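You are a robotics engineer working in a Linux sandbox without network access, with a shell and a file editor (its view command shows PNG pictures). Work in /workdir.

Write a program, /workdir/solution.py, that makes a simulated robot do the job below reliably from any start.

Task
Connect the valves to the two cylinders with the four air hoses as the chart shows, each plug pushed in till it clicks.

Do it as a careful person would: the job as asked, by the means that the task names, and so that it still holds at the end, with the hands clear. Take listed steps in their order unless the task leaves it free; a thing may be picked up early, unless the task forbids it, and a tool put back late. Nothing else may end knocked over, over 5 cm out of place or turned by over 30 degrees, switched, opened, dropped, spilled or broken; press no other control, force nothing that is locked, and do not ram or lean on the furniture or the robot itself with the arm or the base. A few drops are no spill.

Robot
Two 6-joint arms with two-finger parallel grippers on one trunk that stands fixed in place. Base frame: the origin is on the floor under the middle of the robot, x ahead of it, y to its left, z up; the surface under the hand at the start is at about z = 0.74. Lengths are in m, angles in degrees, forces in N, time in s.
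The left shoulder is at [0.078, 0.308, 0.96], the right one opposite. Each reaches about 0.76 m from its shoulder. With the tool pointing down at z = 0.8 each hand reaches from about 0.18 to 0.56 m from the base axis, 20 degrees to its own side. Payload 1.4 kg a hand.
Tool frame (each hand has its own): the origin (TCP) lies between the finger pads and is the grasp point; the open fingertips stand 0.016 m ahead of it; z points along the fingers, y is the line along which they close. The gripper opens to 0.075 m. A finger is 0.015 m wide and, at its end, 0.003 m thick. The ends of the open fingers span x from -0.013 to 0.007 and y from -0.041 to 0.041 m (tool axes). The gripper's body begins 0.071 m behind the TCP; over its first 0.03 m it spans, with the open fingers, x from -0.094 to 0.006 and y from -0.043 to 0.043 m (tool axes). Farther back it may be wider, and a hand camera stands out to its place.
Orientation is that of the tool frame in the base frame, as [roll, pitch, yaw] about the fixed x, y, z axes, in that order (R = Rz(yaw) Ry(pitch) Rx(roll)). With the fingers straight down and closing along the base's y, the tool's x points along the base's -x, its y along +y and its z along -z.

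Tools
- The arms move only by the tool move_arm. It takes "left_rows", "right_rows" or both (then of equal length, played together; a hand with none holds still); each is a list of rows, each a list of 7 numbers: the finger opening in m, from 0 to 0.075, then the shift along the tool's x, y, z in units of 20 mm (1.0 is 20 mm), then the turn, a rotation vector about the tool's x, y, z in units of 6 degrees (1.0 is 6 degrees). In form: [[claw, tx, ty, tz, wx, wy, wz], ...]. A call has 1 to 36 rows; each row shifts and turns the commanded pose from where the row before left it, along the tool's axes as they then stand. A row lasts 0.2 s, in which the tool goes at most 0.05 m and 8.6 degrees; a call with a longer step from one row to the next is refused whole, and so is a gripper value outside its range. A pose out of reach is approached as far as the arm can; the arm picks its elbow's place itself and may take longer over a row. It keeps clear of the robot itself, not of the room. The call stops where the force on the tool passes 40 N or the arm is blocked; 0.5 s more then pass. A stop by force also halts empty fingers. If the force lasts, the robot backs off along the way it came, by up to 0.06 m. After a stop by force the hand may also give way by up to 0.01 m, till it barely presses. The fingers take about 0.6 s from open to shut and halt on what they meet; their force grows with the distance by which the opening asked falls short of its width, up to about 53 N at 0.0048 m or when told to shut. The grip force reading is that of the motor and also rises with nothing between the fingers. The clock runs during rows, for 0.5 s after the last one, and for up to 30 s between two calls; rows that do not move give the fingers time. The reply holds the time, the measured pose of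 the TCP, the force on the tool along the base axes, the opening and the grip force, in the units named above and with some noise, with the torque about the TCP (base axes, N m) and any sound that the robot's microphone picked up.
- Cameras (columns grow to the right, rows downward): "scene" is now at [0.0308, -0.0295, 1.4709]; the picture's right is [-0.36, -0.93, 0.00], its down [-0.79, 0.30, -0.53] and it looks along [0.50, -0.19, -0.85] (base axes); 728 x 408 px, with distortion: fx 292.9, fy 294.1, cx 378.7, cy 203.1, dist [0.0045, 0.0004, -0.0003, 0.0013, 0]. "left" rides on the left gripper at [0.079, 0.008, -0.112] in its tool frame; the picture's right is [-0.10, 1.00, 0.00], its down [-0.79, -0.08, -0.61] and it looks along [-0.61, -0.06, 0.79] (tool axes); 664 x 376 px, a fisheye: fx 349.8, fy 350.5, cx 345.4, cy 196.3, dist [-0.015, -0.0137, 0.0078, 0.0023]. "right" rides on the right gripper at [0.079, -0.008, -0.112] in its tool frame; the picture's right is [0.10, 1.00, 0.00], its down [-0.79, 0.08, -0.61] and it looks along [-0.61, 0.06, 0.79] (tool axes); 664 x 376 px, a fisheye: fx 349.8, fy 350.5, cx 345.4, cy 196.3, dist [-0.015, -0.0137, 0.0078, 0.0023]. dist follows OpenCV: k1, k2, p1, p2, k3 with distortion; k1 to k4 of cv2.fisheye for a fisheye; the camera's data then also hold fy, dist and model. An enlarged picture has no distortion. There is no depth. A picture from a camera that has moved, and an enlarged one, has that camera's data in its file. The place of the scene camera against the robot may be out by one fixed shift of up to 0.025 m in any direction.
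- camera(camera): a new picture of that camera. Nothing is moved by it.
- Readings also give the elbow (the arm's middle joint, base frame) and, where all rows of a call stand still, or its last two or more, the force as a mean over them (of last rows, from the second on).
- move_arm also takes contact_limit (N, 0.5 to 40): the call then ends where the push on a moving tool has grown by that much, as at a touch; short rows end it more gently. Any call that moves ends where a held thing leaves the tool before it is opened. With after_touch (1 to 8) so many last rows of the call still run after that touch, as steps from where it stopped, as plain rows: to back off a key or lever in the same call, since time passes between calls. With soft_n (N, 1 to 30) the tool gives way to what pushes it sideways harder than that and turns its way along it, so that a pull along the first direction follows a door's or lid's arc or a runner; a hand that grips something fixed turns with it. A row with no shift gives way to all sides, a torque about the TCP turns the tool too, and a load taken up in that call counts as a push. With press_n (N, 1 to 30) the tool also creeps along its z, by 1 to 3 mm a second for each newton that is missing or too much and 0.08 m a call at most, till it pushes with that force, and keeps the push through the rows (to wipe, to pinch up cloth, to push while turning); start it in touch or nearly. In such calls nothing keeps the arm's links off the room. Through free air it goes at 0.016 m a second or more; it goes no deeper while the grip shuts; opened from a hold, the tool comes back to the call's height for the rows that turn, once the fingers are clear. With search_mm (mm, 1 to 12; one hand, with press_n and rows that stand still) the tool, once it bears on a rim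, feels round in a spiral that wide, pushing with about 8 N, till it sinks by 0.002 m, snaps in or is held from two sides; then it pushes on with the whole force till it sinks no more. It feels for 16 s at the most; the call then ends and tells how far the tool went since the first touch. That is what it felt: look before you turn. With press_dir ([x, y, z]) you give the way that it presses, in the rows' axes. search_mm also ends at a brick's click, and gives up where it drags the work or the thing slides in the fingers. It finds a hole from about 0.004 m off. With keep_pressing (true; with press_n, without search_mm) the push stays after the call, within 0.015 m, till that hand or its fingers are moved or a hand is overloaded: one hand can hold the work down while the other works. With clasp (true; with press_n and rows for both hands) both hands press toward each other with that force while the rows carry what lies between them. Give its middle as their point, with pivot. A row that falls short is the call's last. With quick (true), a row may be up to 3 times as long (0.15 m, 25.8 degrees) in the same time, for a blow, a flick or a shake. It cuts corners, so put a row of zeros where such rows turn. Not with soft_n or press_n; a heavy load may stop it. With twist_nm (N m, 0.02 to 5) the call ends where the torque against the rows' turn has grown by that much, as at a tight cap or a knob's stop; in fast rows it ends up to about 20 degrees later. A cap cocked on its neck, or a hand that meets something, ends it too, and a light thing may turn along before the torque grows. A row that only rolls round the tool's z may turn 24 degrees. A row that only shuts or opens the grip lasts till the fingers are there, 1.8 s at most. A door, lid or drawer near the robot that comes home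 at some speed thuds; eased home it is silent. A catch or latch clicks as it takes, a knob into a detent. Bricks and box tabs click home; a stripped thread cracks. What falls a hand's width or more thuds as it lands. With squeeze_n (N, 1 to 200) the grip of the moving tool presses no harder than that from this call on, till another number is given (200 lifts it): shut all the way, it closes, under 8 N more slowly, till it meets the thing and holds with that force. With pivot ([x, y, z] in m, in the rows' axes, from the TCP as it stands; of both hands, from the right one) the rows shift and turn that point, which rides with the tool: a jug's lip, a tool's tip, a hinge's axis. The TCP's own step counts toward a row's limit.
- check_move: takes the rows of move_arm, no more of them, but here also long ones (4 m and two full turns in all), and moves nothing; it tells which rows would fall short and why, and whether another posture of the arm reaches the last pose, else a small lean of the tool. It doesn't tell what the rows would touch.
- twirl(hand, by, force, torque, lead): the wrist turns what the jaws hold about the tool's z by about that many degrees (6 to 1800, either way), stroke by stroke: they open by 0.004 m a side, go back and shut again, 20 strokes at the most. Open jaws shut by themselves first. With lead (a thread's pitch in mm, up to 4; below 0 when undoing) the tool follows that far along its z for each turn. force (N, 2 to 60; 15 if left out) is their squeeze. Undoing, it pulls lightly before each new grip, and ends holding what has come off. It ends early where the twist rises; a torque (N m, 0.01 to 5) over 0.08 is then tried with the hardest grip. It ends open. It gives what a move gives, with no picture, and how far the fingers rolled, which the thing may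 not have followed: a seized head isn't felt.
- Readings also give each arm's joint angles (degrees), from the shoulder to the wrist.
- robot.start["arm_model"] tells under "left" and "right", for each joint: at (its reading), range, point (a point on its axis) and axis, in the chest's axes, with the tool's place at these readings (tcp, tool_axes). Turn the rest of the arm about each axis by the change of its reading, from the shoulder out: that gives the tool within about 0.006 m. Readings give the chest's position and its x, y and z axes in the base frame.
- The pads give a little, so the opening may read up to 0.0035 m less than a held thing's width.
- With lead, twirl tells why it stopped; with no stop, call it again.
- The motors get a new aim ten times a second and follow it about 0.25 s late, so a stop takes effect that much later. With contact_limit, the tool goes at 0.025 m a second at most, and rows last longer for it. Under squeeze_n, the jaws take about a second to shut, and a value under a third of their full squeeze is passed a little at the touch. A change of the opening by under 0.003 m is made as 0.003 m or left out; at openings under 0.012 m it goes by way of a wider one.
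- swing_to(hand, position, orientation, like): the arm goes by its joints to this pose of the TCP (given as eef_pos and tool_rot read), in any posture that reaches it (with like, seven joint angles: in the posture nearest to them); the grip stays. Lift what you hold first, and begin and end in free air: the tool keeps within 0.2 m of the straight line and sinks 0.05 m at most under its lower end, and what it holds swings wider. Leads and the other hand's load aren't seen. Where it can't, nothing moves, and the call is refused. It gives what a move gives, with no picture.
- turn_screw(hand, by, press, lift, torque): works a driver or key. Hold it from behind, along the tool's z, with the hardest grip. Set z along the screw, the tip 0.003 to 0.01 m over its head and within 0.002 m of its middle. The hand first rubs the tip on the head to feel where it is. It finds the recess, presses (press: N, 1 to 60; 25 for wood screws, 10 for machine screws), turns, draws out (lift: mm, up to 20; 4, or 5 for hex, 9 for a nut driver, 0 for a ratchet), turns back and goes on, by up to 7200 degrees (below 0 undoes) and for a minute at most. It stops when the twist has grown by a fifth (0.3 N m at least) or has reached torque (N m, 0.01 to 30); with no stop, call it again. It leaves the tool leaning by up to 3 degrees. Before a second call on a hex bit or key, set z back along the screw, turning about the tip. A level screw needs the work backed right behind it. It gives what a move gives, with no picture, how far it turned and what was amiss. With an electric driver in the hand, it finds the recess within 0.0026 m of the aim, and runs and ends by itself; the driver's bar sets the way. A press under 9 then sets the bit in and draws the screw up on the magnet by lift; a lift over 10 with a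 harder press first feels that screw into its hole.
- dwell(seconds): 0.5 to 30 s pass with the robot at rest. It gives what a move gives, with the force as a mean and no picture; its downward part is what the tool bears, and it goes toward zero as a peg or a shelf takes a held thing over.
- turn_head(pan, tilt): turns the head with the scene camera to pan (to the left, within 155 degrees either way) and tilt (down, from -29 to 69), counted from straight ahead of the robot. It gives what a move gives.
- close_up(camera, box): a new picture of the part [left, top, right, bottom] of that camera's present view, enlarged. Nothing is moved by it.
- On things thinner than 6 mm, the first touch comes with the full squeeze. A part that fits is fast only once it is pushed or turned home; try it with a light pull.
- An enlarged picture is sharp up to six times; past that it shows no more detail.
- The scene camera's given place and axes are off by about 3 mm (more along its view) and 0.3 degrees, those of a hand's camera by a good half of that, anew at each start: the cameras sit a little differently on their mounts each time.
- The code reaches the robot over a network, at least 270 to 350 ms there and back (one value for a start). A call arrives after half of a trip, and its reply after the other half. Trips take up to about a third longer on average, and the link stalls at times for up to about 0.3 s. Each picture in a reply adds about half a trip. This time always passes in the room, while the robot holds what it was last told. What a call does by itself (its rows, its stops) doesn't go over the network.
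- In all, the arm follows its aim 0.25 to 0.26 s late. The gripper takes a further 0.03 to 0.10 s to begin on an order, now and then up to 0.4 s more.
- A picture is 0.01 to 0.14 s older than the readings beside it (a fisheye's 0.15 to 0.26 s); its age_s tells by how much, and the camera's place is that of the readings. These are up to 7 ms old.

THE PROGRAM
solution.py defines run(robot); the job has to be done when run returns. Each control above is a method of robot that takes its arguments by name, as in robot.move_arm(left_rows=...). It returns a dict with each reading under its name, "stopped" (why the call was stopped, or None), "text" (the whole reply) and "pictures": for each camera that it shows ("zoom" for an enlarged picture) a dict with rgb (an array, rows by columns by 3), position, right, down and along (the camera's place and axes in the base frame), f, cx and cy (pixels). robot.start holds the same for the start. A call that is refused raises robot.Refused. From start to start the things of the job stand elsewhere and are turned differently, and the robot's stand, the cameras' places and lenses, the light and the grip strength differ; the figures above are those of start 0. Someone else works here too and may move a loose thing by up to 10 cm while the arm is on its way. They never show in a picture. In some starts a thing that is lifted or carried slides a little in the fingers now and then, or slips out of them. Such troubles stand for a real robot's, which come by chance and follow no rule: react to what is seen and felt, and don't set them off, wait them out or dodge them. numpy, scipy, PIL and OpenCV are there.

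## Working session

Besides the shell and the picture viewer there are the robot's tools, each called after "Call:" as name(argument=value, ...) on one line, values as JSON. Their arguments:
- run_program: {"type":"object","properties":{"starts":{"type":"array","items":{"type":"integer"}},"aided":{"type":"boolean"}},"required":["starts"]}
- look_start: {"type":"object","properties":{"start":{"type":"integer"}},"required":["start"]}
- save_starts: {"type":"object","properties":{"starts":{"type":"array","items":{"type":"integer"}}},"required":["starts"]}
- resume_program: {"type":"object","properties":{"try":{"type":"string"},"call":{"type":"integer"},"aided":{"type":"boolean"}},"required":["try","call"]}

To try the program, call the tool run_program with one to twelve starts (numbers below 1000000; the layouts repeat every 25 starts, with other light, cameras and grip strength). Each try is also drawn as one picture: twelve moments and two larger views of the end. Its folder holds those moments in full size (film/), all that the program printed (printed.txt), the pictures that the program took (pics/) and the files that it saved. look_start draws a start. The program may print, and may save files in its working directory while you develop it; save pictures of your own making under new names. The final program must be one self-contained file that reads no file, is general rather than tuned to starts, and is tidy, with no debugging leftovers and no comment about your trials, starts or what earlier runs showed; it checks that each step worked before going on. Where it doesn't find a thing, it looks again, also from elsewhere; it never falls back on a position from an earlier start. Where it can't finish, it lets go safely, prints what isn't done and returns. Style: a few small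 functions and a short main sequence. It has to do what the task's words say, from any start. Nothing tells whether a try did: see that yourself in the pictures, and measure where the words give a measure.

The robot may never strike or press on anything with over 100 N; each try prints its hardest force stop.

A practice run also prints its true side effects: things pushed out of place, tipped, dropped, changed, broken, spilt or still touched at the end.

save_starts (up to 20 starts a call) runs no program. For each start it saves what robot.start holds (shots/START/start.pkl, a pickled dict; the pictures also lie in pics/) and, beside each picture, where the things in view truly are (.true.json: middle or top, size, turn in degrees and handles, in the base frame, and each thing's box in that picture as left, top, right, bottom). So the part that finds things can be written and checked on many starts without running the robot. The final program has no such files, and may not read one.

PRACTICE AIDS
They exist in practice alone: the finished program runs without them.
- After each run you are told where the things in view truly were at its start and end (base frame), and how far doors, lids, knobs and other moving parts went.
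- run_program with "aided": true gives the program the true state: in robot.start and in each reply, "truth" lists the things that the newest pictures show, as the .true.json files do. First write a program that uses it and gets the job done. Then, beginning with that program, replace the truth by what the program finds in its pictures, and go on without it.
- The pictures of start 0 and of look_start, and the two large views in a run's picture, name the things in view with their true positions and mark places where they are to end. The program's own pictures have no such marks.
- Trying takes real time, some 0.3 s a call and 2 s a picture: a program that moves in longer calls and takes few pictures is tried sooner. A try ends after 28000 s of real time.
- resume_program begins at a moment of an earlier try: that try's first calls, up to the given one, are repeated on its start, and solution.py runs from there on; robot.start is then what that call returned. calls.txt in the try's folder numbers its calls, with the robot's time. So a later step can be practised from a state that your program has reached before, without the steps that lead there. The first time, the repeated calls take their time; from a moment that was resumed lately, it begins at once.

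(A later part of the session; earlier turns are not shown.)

View /workdir/dev/m1.png

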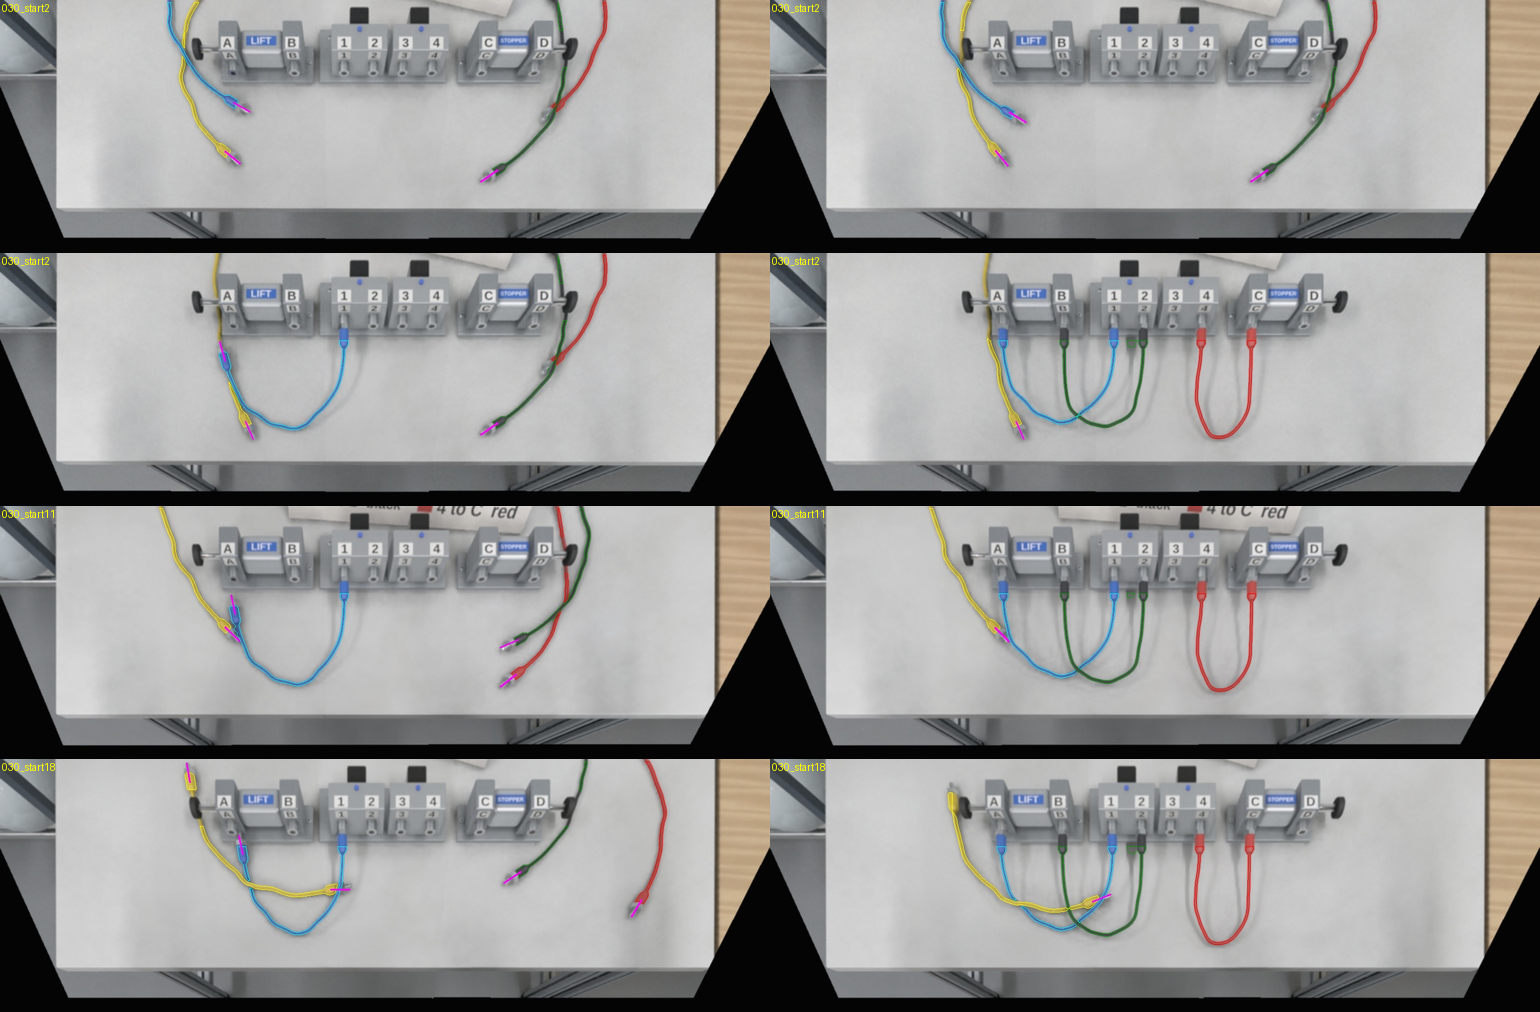

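View /workdir/dev/m.png

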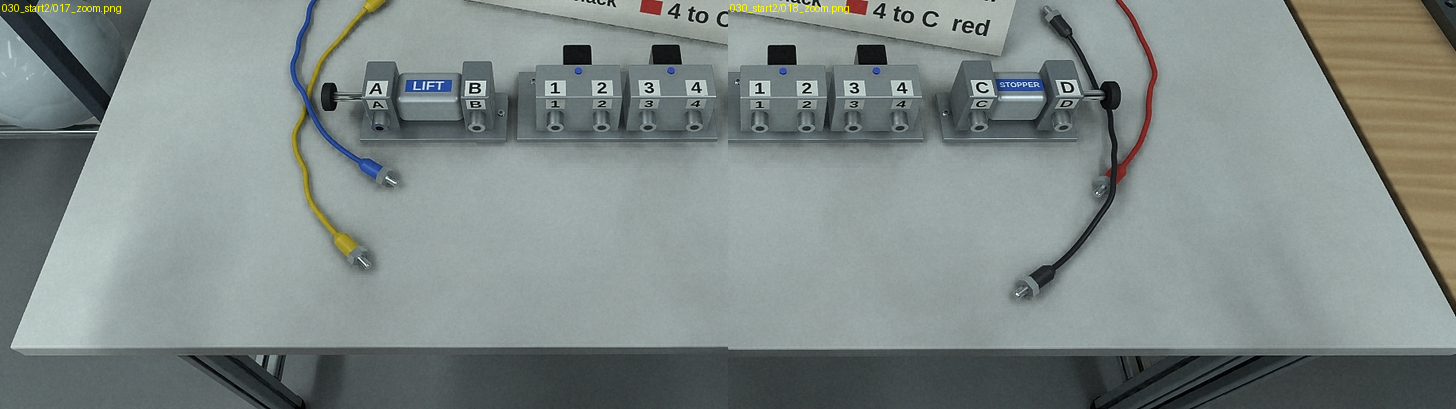

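```bash
cd /workdir && wc -l src/* && cat src/a_geometry.py src/b_vision.py
```

```text
  116 src/a_geometry.py
  283 src/b_vision.py
  144 src/c_arm.py
   99 src/d_table.py
  150 src/e_handling.py
  221 src/f_job.py
   37 src/z_debug.py
 1050 total
"""Connects the valves to the two cylinders with the four air hoses, as the chart shows.

The head camera reads the chart and maps the table. The hand cameras guide every grasp and
every insertion, by fitting the known shapes of plug and ports to their pictures.
Poses are 4 x 4 matrices; lengths are in m and angles in degrees.
"""
import collections
import itertools
import re

import cv2
import numpy as np
from numpy.linalg import inv, norm
from scipy import ndimage
from scipy.interpolate import interp1d
from scipy.sparse import csgraph
from scipy.spatial import cKDTree, distance
from scipy.spatial.transform import Rotation

# The rig (cylinders and valves): origin on the table below the middle of the port faces,
# x into the ports, y to the left.
PORT_Y = {"A": 0.265, "B": 0.160, "1": 0.075, "2": 0.025,
          "3": -0.025, "4": -0.075, "C": -0.160, "D": -0.250}
PORT_Z, HOLE_R = 0.042, 0.00445
BLOCK_X, BLOCK_Z = 0.0164, 0.076
FRONT_LABEL = (0.010, 0.0546, 0.0727)       # half width, from z, to z
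TOP_LABEL = (0.011, 0.0188, 0.0388)         # half width, from x, to x
RIG_BOXES = np.array([[(0.005, 0.100), (-0.285, 0.300), (0.000, 0.010)],     # base plates
                      [(0.016, 0.100), (-0.267, 0.282), (0.000, 0.078)],     # cylinders, valves
                      [(0.000, 0.020), (-0.260, 0.275), (0.032, 0.052)],     # ports
                      [(0.025, 0.057), (-0.322, 0.337), (0.026, 0.058)]])    # rods and knobs
TABLE_Z = 0.74

# A plug: origin at the middle of its coloured body, x toward the tip.
BODY_R, BODY_X = 0.008, 0.011
TAIL_R, TAIL_X = 0.0048, -0.017
NUT_R, NUT_X, NUT_ROLLS = 0.010, 0.019, (-30, -15, 0, 15)
STEM_R, TIP_X = 0.004, 0.033
LYING_Z, HOSE_R = 0.0087, 0.003
HOSE_SPAN = 0.29        # from plug to plug, when the hose lies in its own curve
COLOURS = ("blue", "black", "red", "yellow")

# The arms.
ROW_UNITS = np.repeat([0.02, np.radians(6)], 3)
STIFFNESS = np.array([70, 80, 80, 10, 10, 25])      # N m per radian, from the shoulder out
JOINT_SPARE = np.array([5, 5, 17, 5, 5, 3])
OPEN, CARRY_Z, SAFE_Z = 0.034, 0.07, 0.14
SNAG_N, PULL_N = 8, 4


# ---------------------------------------------------------------- geometry

def frame(position=(0, 0, 0), yaw=0.0, pitch=0.0, roll=0.0):
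    pose = np.eye(4)
    pose[:3, :3] = Rotation.from_euler("ZYX", [yaw, pitch, roll], degrees=True).as_matrix()
    pose[:3, 3] = position
    return pose


def from_axes(position, axes):
    pose = np.eye(4)
    pose[:3, :3], pose[:3, 3] = np.transpose(axes), position
    return pose


def angles(pose):
    return Rotation.from_matrix(pose[:3, :3]).as_euler("ZYX", degrees=True)


def apply(pose, points):
    return np.asarray(points) @ pose[:3, :3].T + pose[:3, 3]


def shifted(pose, by):
    return from_axes(by, np.eye(3)) @ pose


def nudged(pose, step):
    """The pose after a shift and a rotation vector (radians) along its own axes."""
    return pose @ from_axes(step[:3], cv2.Rodrigues(step[3:])[0].T)


def step_between(start, end):
    change = inv(start) @ end
    return np.r_[change[:3, 3], cv2.Rodrigues(change[:3, :3])[0].ravel()]


def unit(vector):
    return vector / norm(vector)


def wrap(angle):
    return (angle + 180) % 360 - 180


def grid(*axes):
    return np.stack(np.meshgrid(*axes, indexing="ij"), -1).reshape(-1, len(axes))


def span(reach, step):
    return np.arange(-round(reach / step), round(reach / step) + 1) * step


def ring(x, radius, count):
    turn = np.linspace(0, 2 * np.pi, count, endpoint=False)
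    return np.c_[np.full(count, x), radius * np.cos(turn), radius * np.sin(turn)]


def raised(pose, height):
    return shifted(pose, (0, 0, height))


def port_pose(name):
    return frame((0, PORT_Y[name], PORT_Z))


# ---------------------------------------------------------------- pictures

class View:
    """An enlarged picture, scaled so that the table is white, with its camera in a frame."""

    def __init__(self, picture, origin=np.eye(4)):
        self.eye = apply(inv(origin), picture["position"])
        self.axes = np.array([picture["right"], picture["down"], picture["along"]]) @ origin[:3, :3]
        self.f, self.centre = picture["f"], np.array([picture["cx"], picture["cy"]]) - 0.5
        rgb = cv2.GaussianBlur(picture["rgb"].astype(np.float32), (0, 0), 0.7) + 1
        least = rgb.min(2)
        self.rgb = rgb / np.median(rgb[least >= np.percentile(least, 70)], 0)
        self.grey = self.rgb.min(2)         # plugs of every colour are dark in it

    def project(self, points):
        seen = (points - self.eye) @ self.axes.T
        return self.f * seen[..., :2] / seen[..., 2:] + self.centre

    def on_level(self, pixels, z):
        rays = np.c_[(pixels - self.centre) / self.f, np.ones(len(pixels))] @ self.axes
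        return self.eye + rays * (z - self.eye[2]) / rays[:, 2:]

    def scale(self, point):
        """Pixels for each metre at this point."""
        return self.f / ((point - self.eye) @ self.axes[2])

    def farther(self, pose, by):
        return shifted(pose, by * unit(pose[:3, 3] - self.eye))

    def across(self, reach, step):
        """A grid of shifts in the picture's plane."""
        return grid(span(reach, step), span(reach, step)) @ self.axes[:2]

    def mask(self, colour):
        red, green, blue = np.moveaxis(self.rgb + 0.03, 2, 0)
        if colour == "blue":
            return (blue > 1.6 * red) & (blue > 1.3 * green)
        if colour == "red":
            return (red > 1.7 * green) & (red > 1.7 * blue)
        if colour == "yellow":
            return (green > 1.5 * blue) & (red > green) & (red < 1.6 * green)
        top = self.rgb.max(2)
        return (top < 0.42) & (top + 0.03 < 1.45 * (self.grey + 0.03))


def sample(image, pixels, outside=np.nan):
    flat = pixels.reshape(-1, pixels.shape[-2], 2).astype(np.float32)
    values = cv2.remap(image.astype(np.float32), flat, None, cv2.INTER_LINEAR, borderValue=outside)
    return values.reshape(pixels.shape[:-1])


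def edge_field(image, blur):
    """The direction from dark to light at each pixel, fading where there is no edge."""
    slopes = np.array(np.gradient(cv2.GaussianBlur(np.float32(image), (0, 0), blur))[::-1]) * blur
    return slopes / np.sqrt((slopes ** 2).sum(0) + 0.03 ** 2)


def search_outline(view, field, outline, poses, shifts):
    """Each pose, shifted so that the outline lies best on the edges, and its score; best first."""
    found = []
    for pose in poses:
        points, normals = outline(view, pose)
        keep = np.linspace(0, len(points) - 1, min(len(points), 200)).astype(int)
        pixels = view.project(apply(pose, points[keep]) + shifts[:, None])
        scores = sum(sample(field[k], pixels, 0) * normals[keep, k] for k in (0, 1)).clip(0).mean(1)
        found.append((shifted(pose, shifts[scores.argmax()]), scores.max()))
    return sorted(found, key=lambda match: -match[1])


def find_edges(view, pixels, normals, reach):
    """Along each normal, the offset and the strength of the best step from dark to light."""
    offsets = span(max(reach, 2.5), 0.5)
    lines = pixels[:, None] + offsets[:, None] * normals[:, None]
    along = normals[:, None, ::-1] * [1, -1]
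    profile = np.mean([sample(view.grey, lines + k * along) for k in (-1.5, 0, 1.5)], 0)
    slope = np.nan_to_num(ndimage.gaussian_filter1d(profile, 2, axis=1, order=1, mode="nearest"))
    before, at, after = slope[:, :-2], slope[:, 1:-1], slope[:, 2:]
    peaks = np.where((at > before) & (at >= after), at, 0).clip(0)
    nearness = 1 - 0.6 * np.abs(offsets[1:-1]) / offsets[-1]
    pick = np.arange(len(pixels)), (np.sqrt(peaks) * nearness).argmax(1)
    fraction = 0.5 * (before - after)[pick] / np.minimum((before + after - 2 * at)[pick], -1e-9)
    strength = peaks[pick] / (np.nan_to_num(profile[:, 1:-1][pick]) + 0.15)
    return offsets[1:-1][pick[1]] + 0.5 * fraction.clip(-1, 1), (strength / 0.015 - 0.4).clip(0, 1)


def fit_outline(view, outline, pose, doubt, reaches, prior=None):
    """Fits a pose so that the outline lies on the picture's edges; also counts the hits.

    doubt is how far the prior may be off along and about its own axes (m, degrees).
    """
    prior = pose if prior is None else prior
    pull = np.diag(np.r_[doubt[:3], np.radians(doubt[3:])] ** -2.0)
    scale = view.scale(pose[:3, 3])
    for reach in reaches:
        points, normals = outline(view, pose)

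        def across(p):
            return (view.project(apply(p, points)) * normals).sum(1)

        offsets, strength = find_edges(view, view.project(apply(pose, points)), normals,
                                       reach * scale)
        edges, spread = across(pose) + offsets, max(0.7, 0.25 * reach * scale)
        for _ in range(4):
            miss = edges - across(pose)
            slopes = np.array([across(nudged(pose, 1e-5 * e)) - across(pose)
                               for e in np.eye(6)]) / 1e-5
            weighted = slopes * strength / (1 + (miss / spread) ** 2) / (2 * spread) ** 2
            pose = nudged(pose, np.linalg.solve(weighted @ slopes.T + pull,
                                                weighted @ miss + pull @ step_between(pose, prior)))
    return pose, (strength * np.exp(-0.5 * (miss / spread) ** 2)).sum()


def along_contour(view, pose, corners, spacing):
    """Points along a closed convex contour, with their outward normals in the picture."""
    pixels = view.project(apply(pose, corners))
    sides = np.roll(pixels, -1, 0) - pixels
    lengths = norm(sides, axis=1) + 1e-9
    normals = sides[:, ::-1] * [1, -1] / lengths[:, None]
    normals *= np.sign(cv2.contourArea(pixels.astype(np.float32), True))
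    step = spacing * view.scale(apply(pose, corners[0]))
    places = np.interp(np.arange(step / 2, lengths.sum(), step), np.r_[0, lengths.cumsum()],
                       np.arange(len(corners) + 1))
    side, share = places.astype(int), (places % 1)[:, None]
    return corners[side] * (1 - share) + np.roll(corners, -1, 0)[side] * share, normals[side]


def best(fits):
    return max(fits, key=lambda fit: fit[1])


# ---------------------------------------------------------------- seeing the rig

def rig_outline(origin):
    """The edges of the holes and labels, for a frame with this origin in the rig's."""
    def outline(view, pose):
        (w1, z0, z1), (w2, x0, x1) = FRONT_LABEL, TOP_LABEL
        shapes = [(ring(0, HOLE_R, 24) + [0, 0, PORT_Z], 0.0008, 1),
                  ([(BLOCK_X, -w1, z0), (BLOCK_X, w1, z0), (BLOCK_X, w1, z1), (BLOCK_X, -w1, z1)],
                   0.0015, -1),
                  ([(x0, -w2, BLOCK_Z), (x0, w2, BLOCK_Z), (x1, w2, BLOCK_Z), (x1, -w2, BLOCK_Z)],
                   0.0015, -1)]
        points, normals = [], []
        for y, (corners, spacing, light) in itertools.product(PORT_Y.values(), shapes):
            p, n = along_contour(view, pose, np.add(corners, [0, y, 0]) - origin, spacing)
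            points.append(p)
            normals.append(light * n)
        points, normals = np.vstack(points), np.vstack(normals)
        in_sight = np.isfinite(sample(view.grey, view.project(apply(pose, points))))
        return points[in_sight], normals[in_sight]
    return outline


def find_rig(view):
    """The rig's pose as the head camera sees it, from the row of white labels on its top."""
    width, x0, x1 = TOP_LABEL
    size = 2 * int(0.004 * view.scale(np.array([0.5, 0, TABLE_Z]))) + 1
    plain = cv2.morphologyEx(view.grey, cv2.MORPH_CLOSE, np.ones((size, size)))
    lettered = cv2.GaussianBlur((plain - view.grey) * plain.clip(0, 1), (0, 0), size / 2)
    labels = np.array([((x0 + x1) / 2, y, BLOCK_Z) for y in PORT_Y.values()])
    around = np.array([(0, 0, 0), (0, 2 * width, 0), (0, -2 * width, 0), (x1 - x0, 0, 0)])
    points, weights = (labels[:, None] + around).reshape(-1, 3), np.tile([3, -1, -1, -1], len(labels))

    def match(pose, shifts):
        scores = sample(lettered, view.project(apply(pose, points) + shifts[:, None]), 0) @ weights
        return shifted(pose, shifts[scores.argmax()]), scores.max()

    rig, _ = best(match(frame((0.5, 0, TABLE_Z + z), yaw), grid(span(0.12, 0.004), span(0.22, 0.004), [0]))
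                  for yaw, z in grid(span(15, 1.5), span(0.02, 0.02)))
    rig, _ = best(match(view.farther(rig, by) @ frame(yaw=yaw), view.across(0.006, 0.001))
                  for yaw, by in grid(span(1.5, 0.3), span(0.025, 0.005)))
    return fit_outline(view, rig_outline(np.zeros(3)), rig, (0.01, 0.01, 0.02, 0.01, 0.01, 2),
                       (0.004, 0.003, 0.002))


def fit_port(view, name, guess, doubt, reach=0.005):
    return fit_outline(view, rig_outline(port_pose(name)[:3, 3]), guess, np.repeat(doubt, 3),
                       reach * np.array([1, 1, 0.8, 0.6, 0.4, 0.2]))


def find_port(view, name, guess, reach, turn):
    """The pose of a port that is within this reach and turn of the guess, from the whole row."""
    field = edge_field(view.grey, 0.0015 * view.scale(guess[:3, 3]))
    poses = [view.farther(guess, by) @ frame(yaw=yaw, roll=roll)
             for by, yaw, roll in grid(span(0.6 * reach, 0.2 * reach), span(turn, 3), span(turn, 2))]
    found = search_outline(view, field, rig_outline(port_pose(name)[:3, 3]), poses,
                           view.across(reach, 0.002))
    return best(fit_port(view, name, pose, (reach / 2, turn / 2)) for pose, _ in found[:8])


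# ---------------------------------------------------------------- seeing a plug

def facing(view, pose):
    """In a plug's frame: the ways toward the camera and sideways, and the view's slant."""
    eye = apply(inv(pose), view.eye)
    toward = unit(eye * [0, 1, 1])
    return toward, np.cross([1, 0, 0], toward), eye[0] / norm(eye[1:])


def near_arc(view, pose, corners, half_width):
    toward, sideways, _ = facing(view, pose)
    points, normals = along_contour(view, pose, corners, 0.0004)
    keep = (points @ toward > 0) & (np.abs(points @ sideways) < half_width)
    ahead = np.diff(view.project(apply(pose, [(0, 0, 0), (BODY_X, 0, 0)])), axis=0)
    return points[keep], (normals * np.sign(normals @ ahead.T))[keep]


def joined(parts):
    return tuple(np.vstack(each) for each in zip(*parts))


def colour_outline(view, pose):
    """The edge of a plug's coloured part: its body, and its image in the back of the nut."""
    rings = np.vstack([ring(TAIL_X, TAIL_R, 32), ring(-BODY_X, BODY_R, 48), ring(BODY_X, BODY_R, 48)])
    hull = cv2.convexHull(view.project(apply(pose, rings)).astype(np.float32), returnPoints=False)
    points, normals = along_contour(view, pose, rings[hull.ravel()], 0.0006)
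    _, sideways, slant = facing(view, pose)
    keep = (points[:, 0] < BODY_X - 0.001 - 0.005 * abs(slant)) & (np.abs(points @ sideways) > TAIL_R)
    return joined([(points[keep], normals[keep]), near_arc(view, pose, ring(BODY_X, NUT_R, 6), 0.0065)])


def plug_outline(view, pose):
    """That edge, and those of cone, nut and tip, which may be light on either side."""
    slant = facing(view, pose)[2]
    arcs = [(ring(-BODY_X, BODY_R, 48), 0.0065), (ring(NUT_X, NUT_R, 6), 0.0065)]
    arcs += [(ring(TAIL_X, TAIL_R, 32), 0.0045)] * int(slant < 0)
    arcs += [(ring(TIP_X - 0.0012, STEM_R, 32), 0.002)] * int(-2.1 < slant < -1)
    points, normals = joined(near_arc(view, pose, *arc) for arc in arcs)
    return joined([colour_outline(view, pose), (points, normals), (points, -normals)])


def held_outline(view, pose):
    """The same without the body's sides, which lie against the fingers."""
    points, normals = plug_outline(view, pose)
    keep = np.abs(points @ facing(view, pose)[1]) < BODY_R - 0.001
    return points[keep], normals[keep]


def fit_plug(view, outline, poses, doubt):
    return best(fit_outline(view, outline, pose, doubt, (0.001, 0.001, 0.0006, 0.0004, 0.0004))
                for pose in poses)


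def find_loose_plug(view, colour, guess, reach):
    poses = [view.farther(guess, by) @ frame(yaw=yaw, pitch=pitch) for by, yaw, pitch
             in grid(span(0.6 * reach, 0.008), span(900 * reach, 6), (-7, 0, 7, 14))]
    field = edge_field(-0.1 * view.mask(colour), 0.001 * view.scale(guess[:3, 3]))
    found = search_outline(view, field, colour_outline, poses, view.across(reach, 0.0015))
    poses = [pose @ frame(roll=roll) for pose, _ in found[:8] for roll in NUT_ROLLS]
    pose, hits = fit_plug(view, plug_outline, poses, (0.02, 0.02, 0.02, 20, 8, 10))
    return frame(pose[:3, 3], *angles(pose)[:2]), hits


def find_held_plug(view, guess):
    poses = [view.farther(guess, by) @ frame(pitch=pitch, roll=roll)
             for by, pitch, roll in grid(span(0.005, 0.005), range(-36, 15, 2), NUT_ROLLS)]
    field = edge_field(np.sqrt(view.grey), 0.0002 * view.scale(guess[:3, 3]))
    shifts = grid(span(0.004, 0.0005), span(0.009, 0.0004)) @ view.axes[:2]
    poses = [pose for pose, _ in search_outline(view, field, held_outline, poses, shifts)[:12]]
    pose, hits = fit_plug(view, held_outline, poses, (0.005, 0.005, 0.005, 30, 10, 1.5))
    return pose @ frame(roll=-angles(inv(guess) @ pose)[2]), hits


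# ---------------------------------------------------------------- seeing the chart

def read_chart(view):
    """The two ports of each colour, from the eight lines that leave the chart's row of ports."""
    paper = cv2.morphologyEx(np.uint8(view.grey > 0.75), cv2.MORPH_CLOSE, np.ones((1, 15)))
    inks = np.select([view.mask(colour) for colour in COLOURS], [1, 2, 3, 4]) * paper
    height, width = inks.shape
    columns, votes = np.arange(width), collections.Counter()
    for row, slope in grid(np.arange(0, height, 3), span(0.24, 0.02)):
        line = inks[np.clip(row + slope * (columns - width / 2), 0, height - 1).astype(int), columns]
        runs = tuple(run[0] for run in np.split(line, np.flatnonzero(np.diff(line)) + 1)
                     if run[0] and len(run) > 2)
        if len(runs) == 8 and len(set(runs[2:6])) == len(set(runs[:2] + runs[6:])) == 4:
            votes[runs] += 1
    if not votes:
        return {}
    runs = votes.most_common(1)[0][0]
    return {colour: [port for port, ink in zip(PORT_Y, runs) if COLOURS[ink - 1] == colour]
            for colour in COLOURS}
```

```bash
cd /workdir && cat src/c_arm.py src/d_table.py src/e_handling.py
```

```text
# ---------------------------------------------------------------- the arms

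class Setback(Exception):
    """A step didn't work; the table is looked at anew before anything else is tried."""


def require(condition, otherwise):
    if not condition:
        raise Setback(otherwise)


def close_up(robot, camera, direction, times):
    """An enlarged picture round a direction that is given in the camera's axes."""
    lens = robot.start["pictures"][camera]
    off_axis = np.arctan2(norm(direction[:2]), direction[2])
    radius = lens["f"] * (off_axis if lens.get("model") == "fisheye" else np.tan(off_axis))
    size = np.array(lens["rgb"].shape[1::-1])
    half = size / times / 2
    middle = np.clip([lens["cx"], lens["cy"]] + radius * unit(direction[:2]), half, size - half)
    box = [int(round(edge)) for edge in (*(middle - half), *(middle + half))]
    return robot.close_up(camera=camera, box=box)["pictures"]["zoom"]


def tool(position, yaw=0.0, tilt=0.0):
    """The hand with its fingers down, heading along yaw, the fingertips tilted ahead."""
    return frame(position, yaw, 180 - tilt)


def heading(hand):
    return np.degrees(np.arctan2(-hand[0, 1], hand[1, 1]))


class Arm:
    """One arm. Its methods take and give poses in the frame `origin`, the rig's once it is known."""

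    def __init__(self, robot, side):
        self.robot, self.side, self.sign = robot, side, 1 if side == "left" else -1
        self.origin, self.clicked = np.eye(4), False
        self.skew = np.eye(4)       # how the rig seems turned to this hand's camera
        self.read(robot.start)
        self.aim, self.opening = self.reading, OPEN
        self.camera = View(robot.start["pictures"][side], self.reading)
        model = robot.start["arm_model"][side]
        self.chest = from_axes(robot.start["chest position"], robot.start["chest axes"])
        self.hand = from_axes(model["tcp"], model["tool_axes"])
        real = np.any(model["axis"], axis=1)
        self.axes, self.pivots = np.array(model["axis"])[real], np.array(model["point"])[real]
        self.zero, self.limits = np.radians(model["at"])[real], np.radians(model["range"])[real]

    def read(self, reply):
        self.reading = frame(reply[self.side + "_eef_pos"], *reply[self.side + "_tool_rot"][::-1])
        self.gap = reply[self.side + "_finger_gap"]
        self.force = np.array(reply[self.side + "_wrist_force"])  #D
        self.clicked |= bool(re.search("heard:.*(snap|click)", reply["text"]))

    @property
    def holding(self):
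        return self.opening == 0 and self.gap > 0.002

    @property
    def pose(self):
        return inv(self.origin) @ self.reading

    def forward(self, joints):
        """The hand's pose at these joint angles, and its Jacobian."""
        link, axes, pivots = inv(self.origin) @ self.chest, [], []
        for axis, pivot, angle in zip(self.axes, self.pivots, joints - self.zero):
            axes.append(link[:3, :3] @ axis)
            pivots.append(apply(link, pivot))
            turn = cv2.Rodrigues(axis * angle)[0]
            link = link @ from_axes(pivot - turn @ pivot, turn.T)
        hand = link @ self.hand
        return hand, np.hstack([np.cross(axes, hand[:3, 3] - pivots), axes]).T

    def joints(self, hand):
        """The joint angles for this pose, or None if it isn't well within reach."""
        joints = np.radians([0, 30, 100, 45, 90, 0])
        for _ in range(15):
            now, jacobian = self.forward(joints)
            miss = (step_between(now, hand).reshape(2, 3) @ now[:3, :3].T).ravel()
            if np.abs(miss).max() < 1e-4:
                spare = np.degrees(np.minimum(joints - self.limits[:, 0], self.limits[:, 1] - joints))
                return joints if (spare > JOINT_SPARE).all() else None
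            step = jacobian.T @ np.linalg.solve(jacobian @ jacobian.T + 1e-4 * np.eye(6), miss)
            joints += step * min(1, 0.7 / np.abs(step).max())
        return None

    def reaches(self, hand):
        clear_of_trunk = apply(self.origin @ hand, self.camera.eye)[0] > 0.20
        return clear_of_trunk and self.joints(hand) is not None

    def pushing(self, hand, force):
        """The aim at which the soft joints keep this pose while they push with this force."""
        joints = self.joints(hand)
        require(joints is not None, f"the {self.side} arm can't reach the port")
        return self.forward(joints + force @ self.forward(joints)[1][:3] / STIFFNESS)[0]

    def move(self, *poses, speed=0.15, opening=None, rest=0, may_stop=False, **options):
        """Goes through these poses, and tells whether it got to the end."""
        self.opening = self.opening if opening is None else opening
        steps = []
        for pose in poses:
            whole = step_between(self.aim, self.origin @ pose)
            count = max(1, int(np.ceil(max(norm(whole[:3]) / speed / 0.2, norm(whole[3:]) / 0.12))))
            way = [nudged(self.aim, whole * k / count) for k in range(count + 1)]
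            steps += [step_between(a, b) for a, b in zip(way, way[1:])]
            self.aim = way[-1]
        rows = [[self.opening, *(step / ROW_UNITS).tolist()] for step in steps + [np.zeros(6)] * rest]
        for first in range(0, len(rows), 36):
            reply = self.robot.move_arm(**{self.side + "_rows": rows[first:first + 36]}, **options)
            self.read(reply)
            if reply["stopped"] or "out of reach" in reply["text"]:
                self.aim = self.reading
                require(may_stop, f"the {self.side} arm: {reply['stopped'] or 'out of reach'}")
                return False
        return True

    def settle(self):
        """In free air: drops the error that stops have left in the record of the aim."""
        self.aim = self.reading

    def release(self, opening=OPEN):
        self.move(opening=opening, rest=1, may_stop=True)
        self.settle()

    def look(self, point, times):
        direction = self.camera.axes @ (apply(inv(self.pose), point) - self.camera.eye)
        return View(close_up(self.robot, self.side, direction, times), self.origin)

    def travel(self, goal, height, **options):
        """Goes up to a height, across, and down to the goal; the wrist turns by way of ahead."""
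        start, end = (shifted(p, (0, 0, max(0, height - p[2, 3]))) for p in (self.pose, goal))
        middle = tool((start + end)[:3, 3] / 2, (heading(start) + heading(end)) / 2,
                      np.degrees(np.arcsin(-(start + end)[2, 0] / 2)))
        self.move(start, middle, end, goal, **options)

    def park(self):
        """Goes aside, out of the head camera's view."""
        aside = inv(self.origin) @ tool((0.2, self.sign * 0.56, 1.0))
        if norm(step_between(self.pose, aside)[:3]) > 0.02:
            self.travel(aside, SAFE_Z, speed=0.2, opening=max(self.opening, 0.025))
            self.settle()


# ---------------------------------------------------------------- seeing the table

def from_above(views):
    """Joins pictures from the head camera into one that looks straight down, a pixel a mm."""
    eye, width, height = views[0].eye, 1400, 460
    above = {"position": eye, "right": (0, -1, 0), "down": (-1, 0, 0), "along": (0, 0, -1),
             "f": 1000 * eye[2], "cx": width / 2 - 1000 * eye[1], "cy": 160 - 1000 * eye[0]}
    pixels = grid(np.arange(height), np.arange(width))[:, ::-1]
    points = View({**above, "rgb": np.ones((1, 1, 3))}).on_level(pixels, 0).reshape(height, width, 3)
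    layers = np.array([np.dstack([sample(view.rgb[..., k], view.project(points)) for k in range(3)])
                       for view in views])
    return View({**above, "rgb": 200 * np.nansum(layers, 0) / np.isfinite(layers).sum(0).clip(1)})


def larger_than(mask, area):
    labels, _ = ndimage.label(mask, np.ones((3, 3)))
    return mask & (np.bincount(labels.ravel()) > area)[labels]


def filled_hull(shape, pixels):
    return cv2.fillConvexPoly(np.zeros(shape, np.uint8), cv2.convexHull(np.int32(pixels)), 1) > 0


def trace(points, start):
    """A line through the points of a hose, from near this start to the farthest bit that is seen."""
    cells = np.unique(np.round(points / 0.004), axis=0) * 0.004
    nodes = np.array([points[near].mean(0) for near in cKDTree(points).query_ball_point(cells, 0.01)])
    apart = distance.cdist(nodes, nodes)
    costs = np.where(apart < 0.04, apart * np.maximum(1, apart / 0.008) + 1e-6, 0)
    far, before = csgraph.dijkstra(costs, indices=norm(nodes - start, axis=1).argmin(),
                                   return_predecessors=True)
    path = [np.nan_to_num(far, posinf=-1).argmax()]
    while before[path[-1]] >= 0:
        path.append(before[path[-1]])
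    return nodes[path[::-1]]


class Table:
    """The hoses on the table, in the rig's frame, as the head camera sees them."""

    def __init__(self, views):
        self.view = view = from_above(views)
        shape = view.grey.shape
        white = ndimage.binary_opening(view.grey > 0.7, iterations=8)
        top = filled_hull(shape, np.argwhere(larger_than(white, 15000))[:, ::-1])
        for box in RIG_BOXES:
            top &= ~filled_hull(shape, view.project(grid(*box)))
        top = ndimage.binary_erosion(top, iterations=4)
        self.edge = self.points(top)[:, 0].min()
        self.masks = {colour: ndimage.binary_closing(view.mask(colour), iterations=3) for colour in COLOURS}
        self.hoses = {colour: larger_than(self.masks[colour] & top, 90) for colour in COLOURS}
        self.plugs = {colour: self.find_plugs(self.hoses[colour]) for colour in COLOURS}

    def find_plugs(self, mask):
        """The poses of the plugs that lie loose."""
        view, plugs = self.view, []
        field = edge_field(-0.1 * mask, 1.2)
        labels, count = ndimage.label(ndimage.distance_transform_edt(mask) > 5.5)
        for label in range(1, count + 1):
            places = self.points(labels == label, LYING_Z)
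            poses = [frame(places.mean(0), yaw) for yaw in range(0, 360, 5)]
            pose, score = search_outline(view, field, colour_outline, poses, places - places.mean(0))[0]
            seated = view.project(np.array([(-NUT_X, y, PORT_Z) for y in PORT_Y.values()]))
            if score > 0.47 and norm(seated - view.project(pose[:3, 3]), axis=1).min() > 12:
                plugs.append(pose)
        return plugs

    def points(self, mask, height=HOSE_R):
        return self.view.on_level(np.argwhere(mask)[:, ::-1], height)

    def ports(self, colour):
        """The ports that have a plug of this colour in them."""
        body = grid(np.arange(-0.029, -0.018, 0.002), span(0.004, 0.002), [PORT_Z])
        return {name for name, y in PORT_Y.items()
                if sample(self.masks[colour], self.view.project(body + (0, y, 0))).mean() > 0.6}

    def loose_end(self, colour, side, anchor):
        """A hose's leading plug (None if it isn't seen), and points along the hose from there."""
        points, plugs = self.points(self.hoses[colour]), self.plugs[colour]
        require(len(points), "it is not in sight")
        trailing = np.array([1, 0.7 * side, 0])
        if not anchor:
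            plugs = [plug for plug in plugs if plug[:3, 3] @ trailing < min(points @ trailing) + 0.1]
        if plugs:
            plug = min(plugs, key=lambda plug: plug[:3, 3] @ trailing)
            return plug, trace(points, plug[:3, 3])
        other_end = (-0.04, PORT_Y[anchor], 0) if anchor else points[np.argmax(points @ trailing)]
        return None, trace(points, other_end)[::-1]

    def room(self, colour):
        """A function that tells how far some points are from all hoses and plugs of other colours."""
        metal = grid(np.arange(BODY_X, TIP_X, 0.002), span(BODY_R, 0.002), [0])
        others = [other for other in COLOURS if other != colour]
        taken = [self.points(self.hoses[other]) for other in others]
        taken += [apply(plug, metal) for other in others for plug in self.plugs[other]]
        tree = cKDTree(np.vstack(taken)[:, :2])
        return lambda points: tree.query(points[:, :2])[0].min()


# ---------------------------------------------------------------- handling a plug

# Grips: the hand's pose in the plug's frame. Only the first one can push a plug in.
GRIP = tool((-0.011, 0, 0.012), 0, 25)
OTHER_GRIPS = [tool((0.001, 0, 0.012), 180, 15), tool((0.001, 0, 0.012), 180, 27),
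               tool((0.000, 0, 0.012), 180, 0), tool((-0.010, 0, 0.012), 0, 10)]
TIP = frame((TIP_X, 0, 0))
FINGER_PRINTS = grid(span(0.009, 0.003), [-0.020, -0.015, -0.010, 0.010, 0.015, 0.020], [0])


def grasp(arm, hand, leeway):
    """Lowers the hand to this pose, eases off if the fingers stand on the table, and shuts them."""
    above = raised(hand, 0.004 + leeway)
    arm.move(above, speed=0.06)
    aim = shifted(hand, above[:3, 3] - arm.pose[:3, 3])
    arm.move(aim, speed=0.04)
    short = max(0, arm.pose[2, 3] - hand[2, 3])
    log("  down", show(inv(hand) @ arm.pose), round(short * 1000, 1), arm.force)  #D
    require(short < 0.006 + leeway, "the fingers stand on something")
    arm.move(raised(aim, short), opening=0, rest=4)
    log("  gap", arm.gap, arm.force)  #D


def pick_plug(arm, colour, plug, grip, room):
    opening = OPEN if room(apply(plug, FINGER_PRINTS)) > 0.003 else 0.025
    covered = room(apply(plug, [(NUT_X, 0, 0), (TIP_X, 0, 0)])) < 0.015
    hand = plug @ grip
    arm.travel(raised(hand, 0.04), SAFE_Z, opening=OPEN)
    for times, reach in ((3, 0.03), (4, 0.008)):
        plug, hits = find_loose_plug(arm.look(plug[:3, 3], times), colour, plug, reach)
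        log("  loose", show(plug), round(hits))  #D
        require(hits > 65, f"the {colour} plug is not where it was")
        yaw, pitch, _ = angles(plug)
        hand = frame(plug[:3, 3], yaw, np.clip(pitch, -7, 15)) @ grip
        arm.move(raised(hand, 0.015), speed=0.06, opening=opening)
    grasp(arm, hand, 0)
    if arm.gap > 0.016 and grip is GRIP:        # on the nut
        arm.move(opening=opening, rest=1)
        grasp(arm, shifted(hand, -0.004 * plug[:3, 0]), 0)
    require(0.013 < arm.gap < 0.016, f"the fingers didn't close on the {colour} plug's body")
    if covered:     # draw the tip out from under the other hose before it is lifted
        arm.move(shifted(hand, (*-0.03 * plug[:2, 0], 0.004)), speed=0.06)
        log("  backed out")  #D


def pick_hose(arm, hand):
    arm.travel(raised(hand, 0.03), SAFE_Z, opening=OPEN)
    grasp(arm, hand, 0.012)
    require(0.002 < arm.gap < 0.008, "the fingers didn't close on the hose")


def carry(arm, hand):
    """Draws the hose along, low over the table; stops if it catches."""
    arm.travel(hand, CARRY_Z, contact_limit=SNAG_N)
    require(arm.holding, "it slipped out of the fingers")


def set_down(arm):
    arm.move(raised(arm.pose, LYING_Z + 0.011 - arm.pose[2, 3]), contact_limit=5, may_stop=True)
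    arm.release()


def see_tip(arm, tip):
    """Where the held plug's tip is in the hand's frame, and the view that showed it."""
    plug = arm.pose @ tip @ inv(TIP)
    view = arm.look(apply(plug, (0.03, 0, 0.005)), 3.6)
    plug, hits = find_held_plug(view, plug)
    log("  held", show(GRIP @ inv(arm.pose) @ plug), round(hits), arm.gap)  #D
    require(hits > 60, "the plug can't be seen in the fingers")
    return inv(arm.pose) @ plug @ TIP, view


def creep(arm, port, tip, depths, lead):
    """Advances the tip along the port's axis. lead, which offsets friction and drag, is learnt."""
    for depth in depths + depths[-1:] * 3:
        goal = port @ frame((depth, 0, 0)) @ inv(tip)
        arm.move(nudged(goal, lead), speed=0.04)
        log("    creep", depth, show(inv(port) @ arm.pose @ tip), (lead[:3] * 1000).round(1))  #D
        lead = lead + 0.5 * step_between(arm.pose, goal)
        if depth == depths[-1] and norm((inv(port) @ arm.pose @ tip)[1:3, 3]) < 0.0013:
            break
    return lead


def push(arm, aim, force):
    """Builds up a push along the ports and eases it off again."""
    shares = (0.25, 0.5, 0.75, 1, 1, 1, 1, 0.5, 0)
    if not arm.move(*[arm.pushing(aim, np.array([force * share, 0, 0])) for share in shares],
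                    speed=0.12, soft_n=30, may_stop=True):
        arm.move(aim)
    require(arm.gap > 0.01, "the plug left the fingers")


def plug_in(arm, name):
    """Lines the held plug up with a port, pushes it till it clicks and tries it with a light pull."""
    port, tip = port_pose(name) @ arm.skew, inv(GRIP) @ TIP
    carry(arm, port @ frame((-0.03, 0, 0.022)) @ inv(tip))
    port, hits = find_port(arm.look(port[:3, 3], 1.3), name, port, 0.022, 3)
    log("  port", name, show(inv(port_pose(name)) @ port), round(hits))  #D
    require(hits > 150, f"port {name} can't be seen")
    tip, _ = see_tip(arm, tip)
    for force, up in ((24, 0), (27, 0.0015), (30, -0.0015)):
        lead = creep(arm, port, tip, (-0.021, -0.016, -0.011), np.zeros(6))
        port, hits = fit_port(arm.look(port[:3, 3], 1.3), name, port, (0.003, 0.5))
        log("  port", name, show(inv(port_pose(name)) @ port), round(hits))  #D
        tip, view = see_tip(arm, tip)
        port, hits = fit_port(view, name, port, (0.0005, 0.1), 0.002)
        log("  port", name, show(inv(port_pose(name)) @ port), round(hits))  #D
        lead = creep(arm, raised(port, up), tip, (-0.008, -0.005, -0.002), lead)

        def aim(depth):
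            return nudged(port @ frame((depth, 0, up)) @ inv(tip), lead)

        def depth():
            return (inv(port) @ arm.pose @ tip)[0, 3]

        arm.clicked = False
        arm.move(aim(0.010), speed=0.015)
        log("  touch", show(inv(port) @ arm.pose @ tip), arm.force)  #D
        push(arm, aim(0.018), 13)
        log("  13 N", show(inv(port) @ arm.pose @ tip), arm.force, arm.clicked)  #D
        if not arm.clicked and depth() > 0.007:
            push(arm, aim(0.018), force)
            log("  push", force, show(inv(port) @ arm.pose @ tip), arm.force, arm.clicked)  #D
        if arm.clicked:
            home = depth()
            arm.move(arm.pushing(aim(home), np.array([-PULL_N, 0, 0])), speed=0.04)
            log("  pull", show(inv(port) @ arm.pose @ tip), arm.force)  #D
            if depth() > home - 0.011:
                arm.move(aim(home - 0.002), speed=0.04)
                arm.release(0.028)
                arm.move(shifted(arm.pose, (-0.01, 0, 0.04)), speed=0.06)
                return
        arm.look(apply(arm.pose @ tip, (0, 0, 0.005)), 3.6)  #D
        draw_out(arm)
    raise Setback(f"the plug didn't click into port {name}")


def draw_out(arm):
    """Takes a plug that hasn't clicked straight out of its port."""
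    start = arm.pose
    arm.move(arm.pushing(shifted(start, (-0.02, 0, 0)), np.array([-PULL_N, 0, 0])), speed=0.04)
    log("  draw out", show(inv(start) @ arm.pose), arm.force)  #D
    if arm.pose[0, 3] > start[0, 3] - 0.016:
        arm.move(start, speed=0.04)
        arm.release(0.028)
        raise Setback("the plug sticks in its port")
    arm.settle()
```

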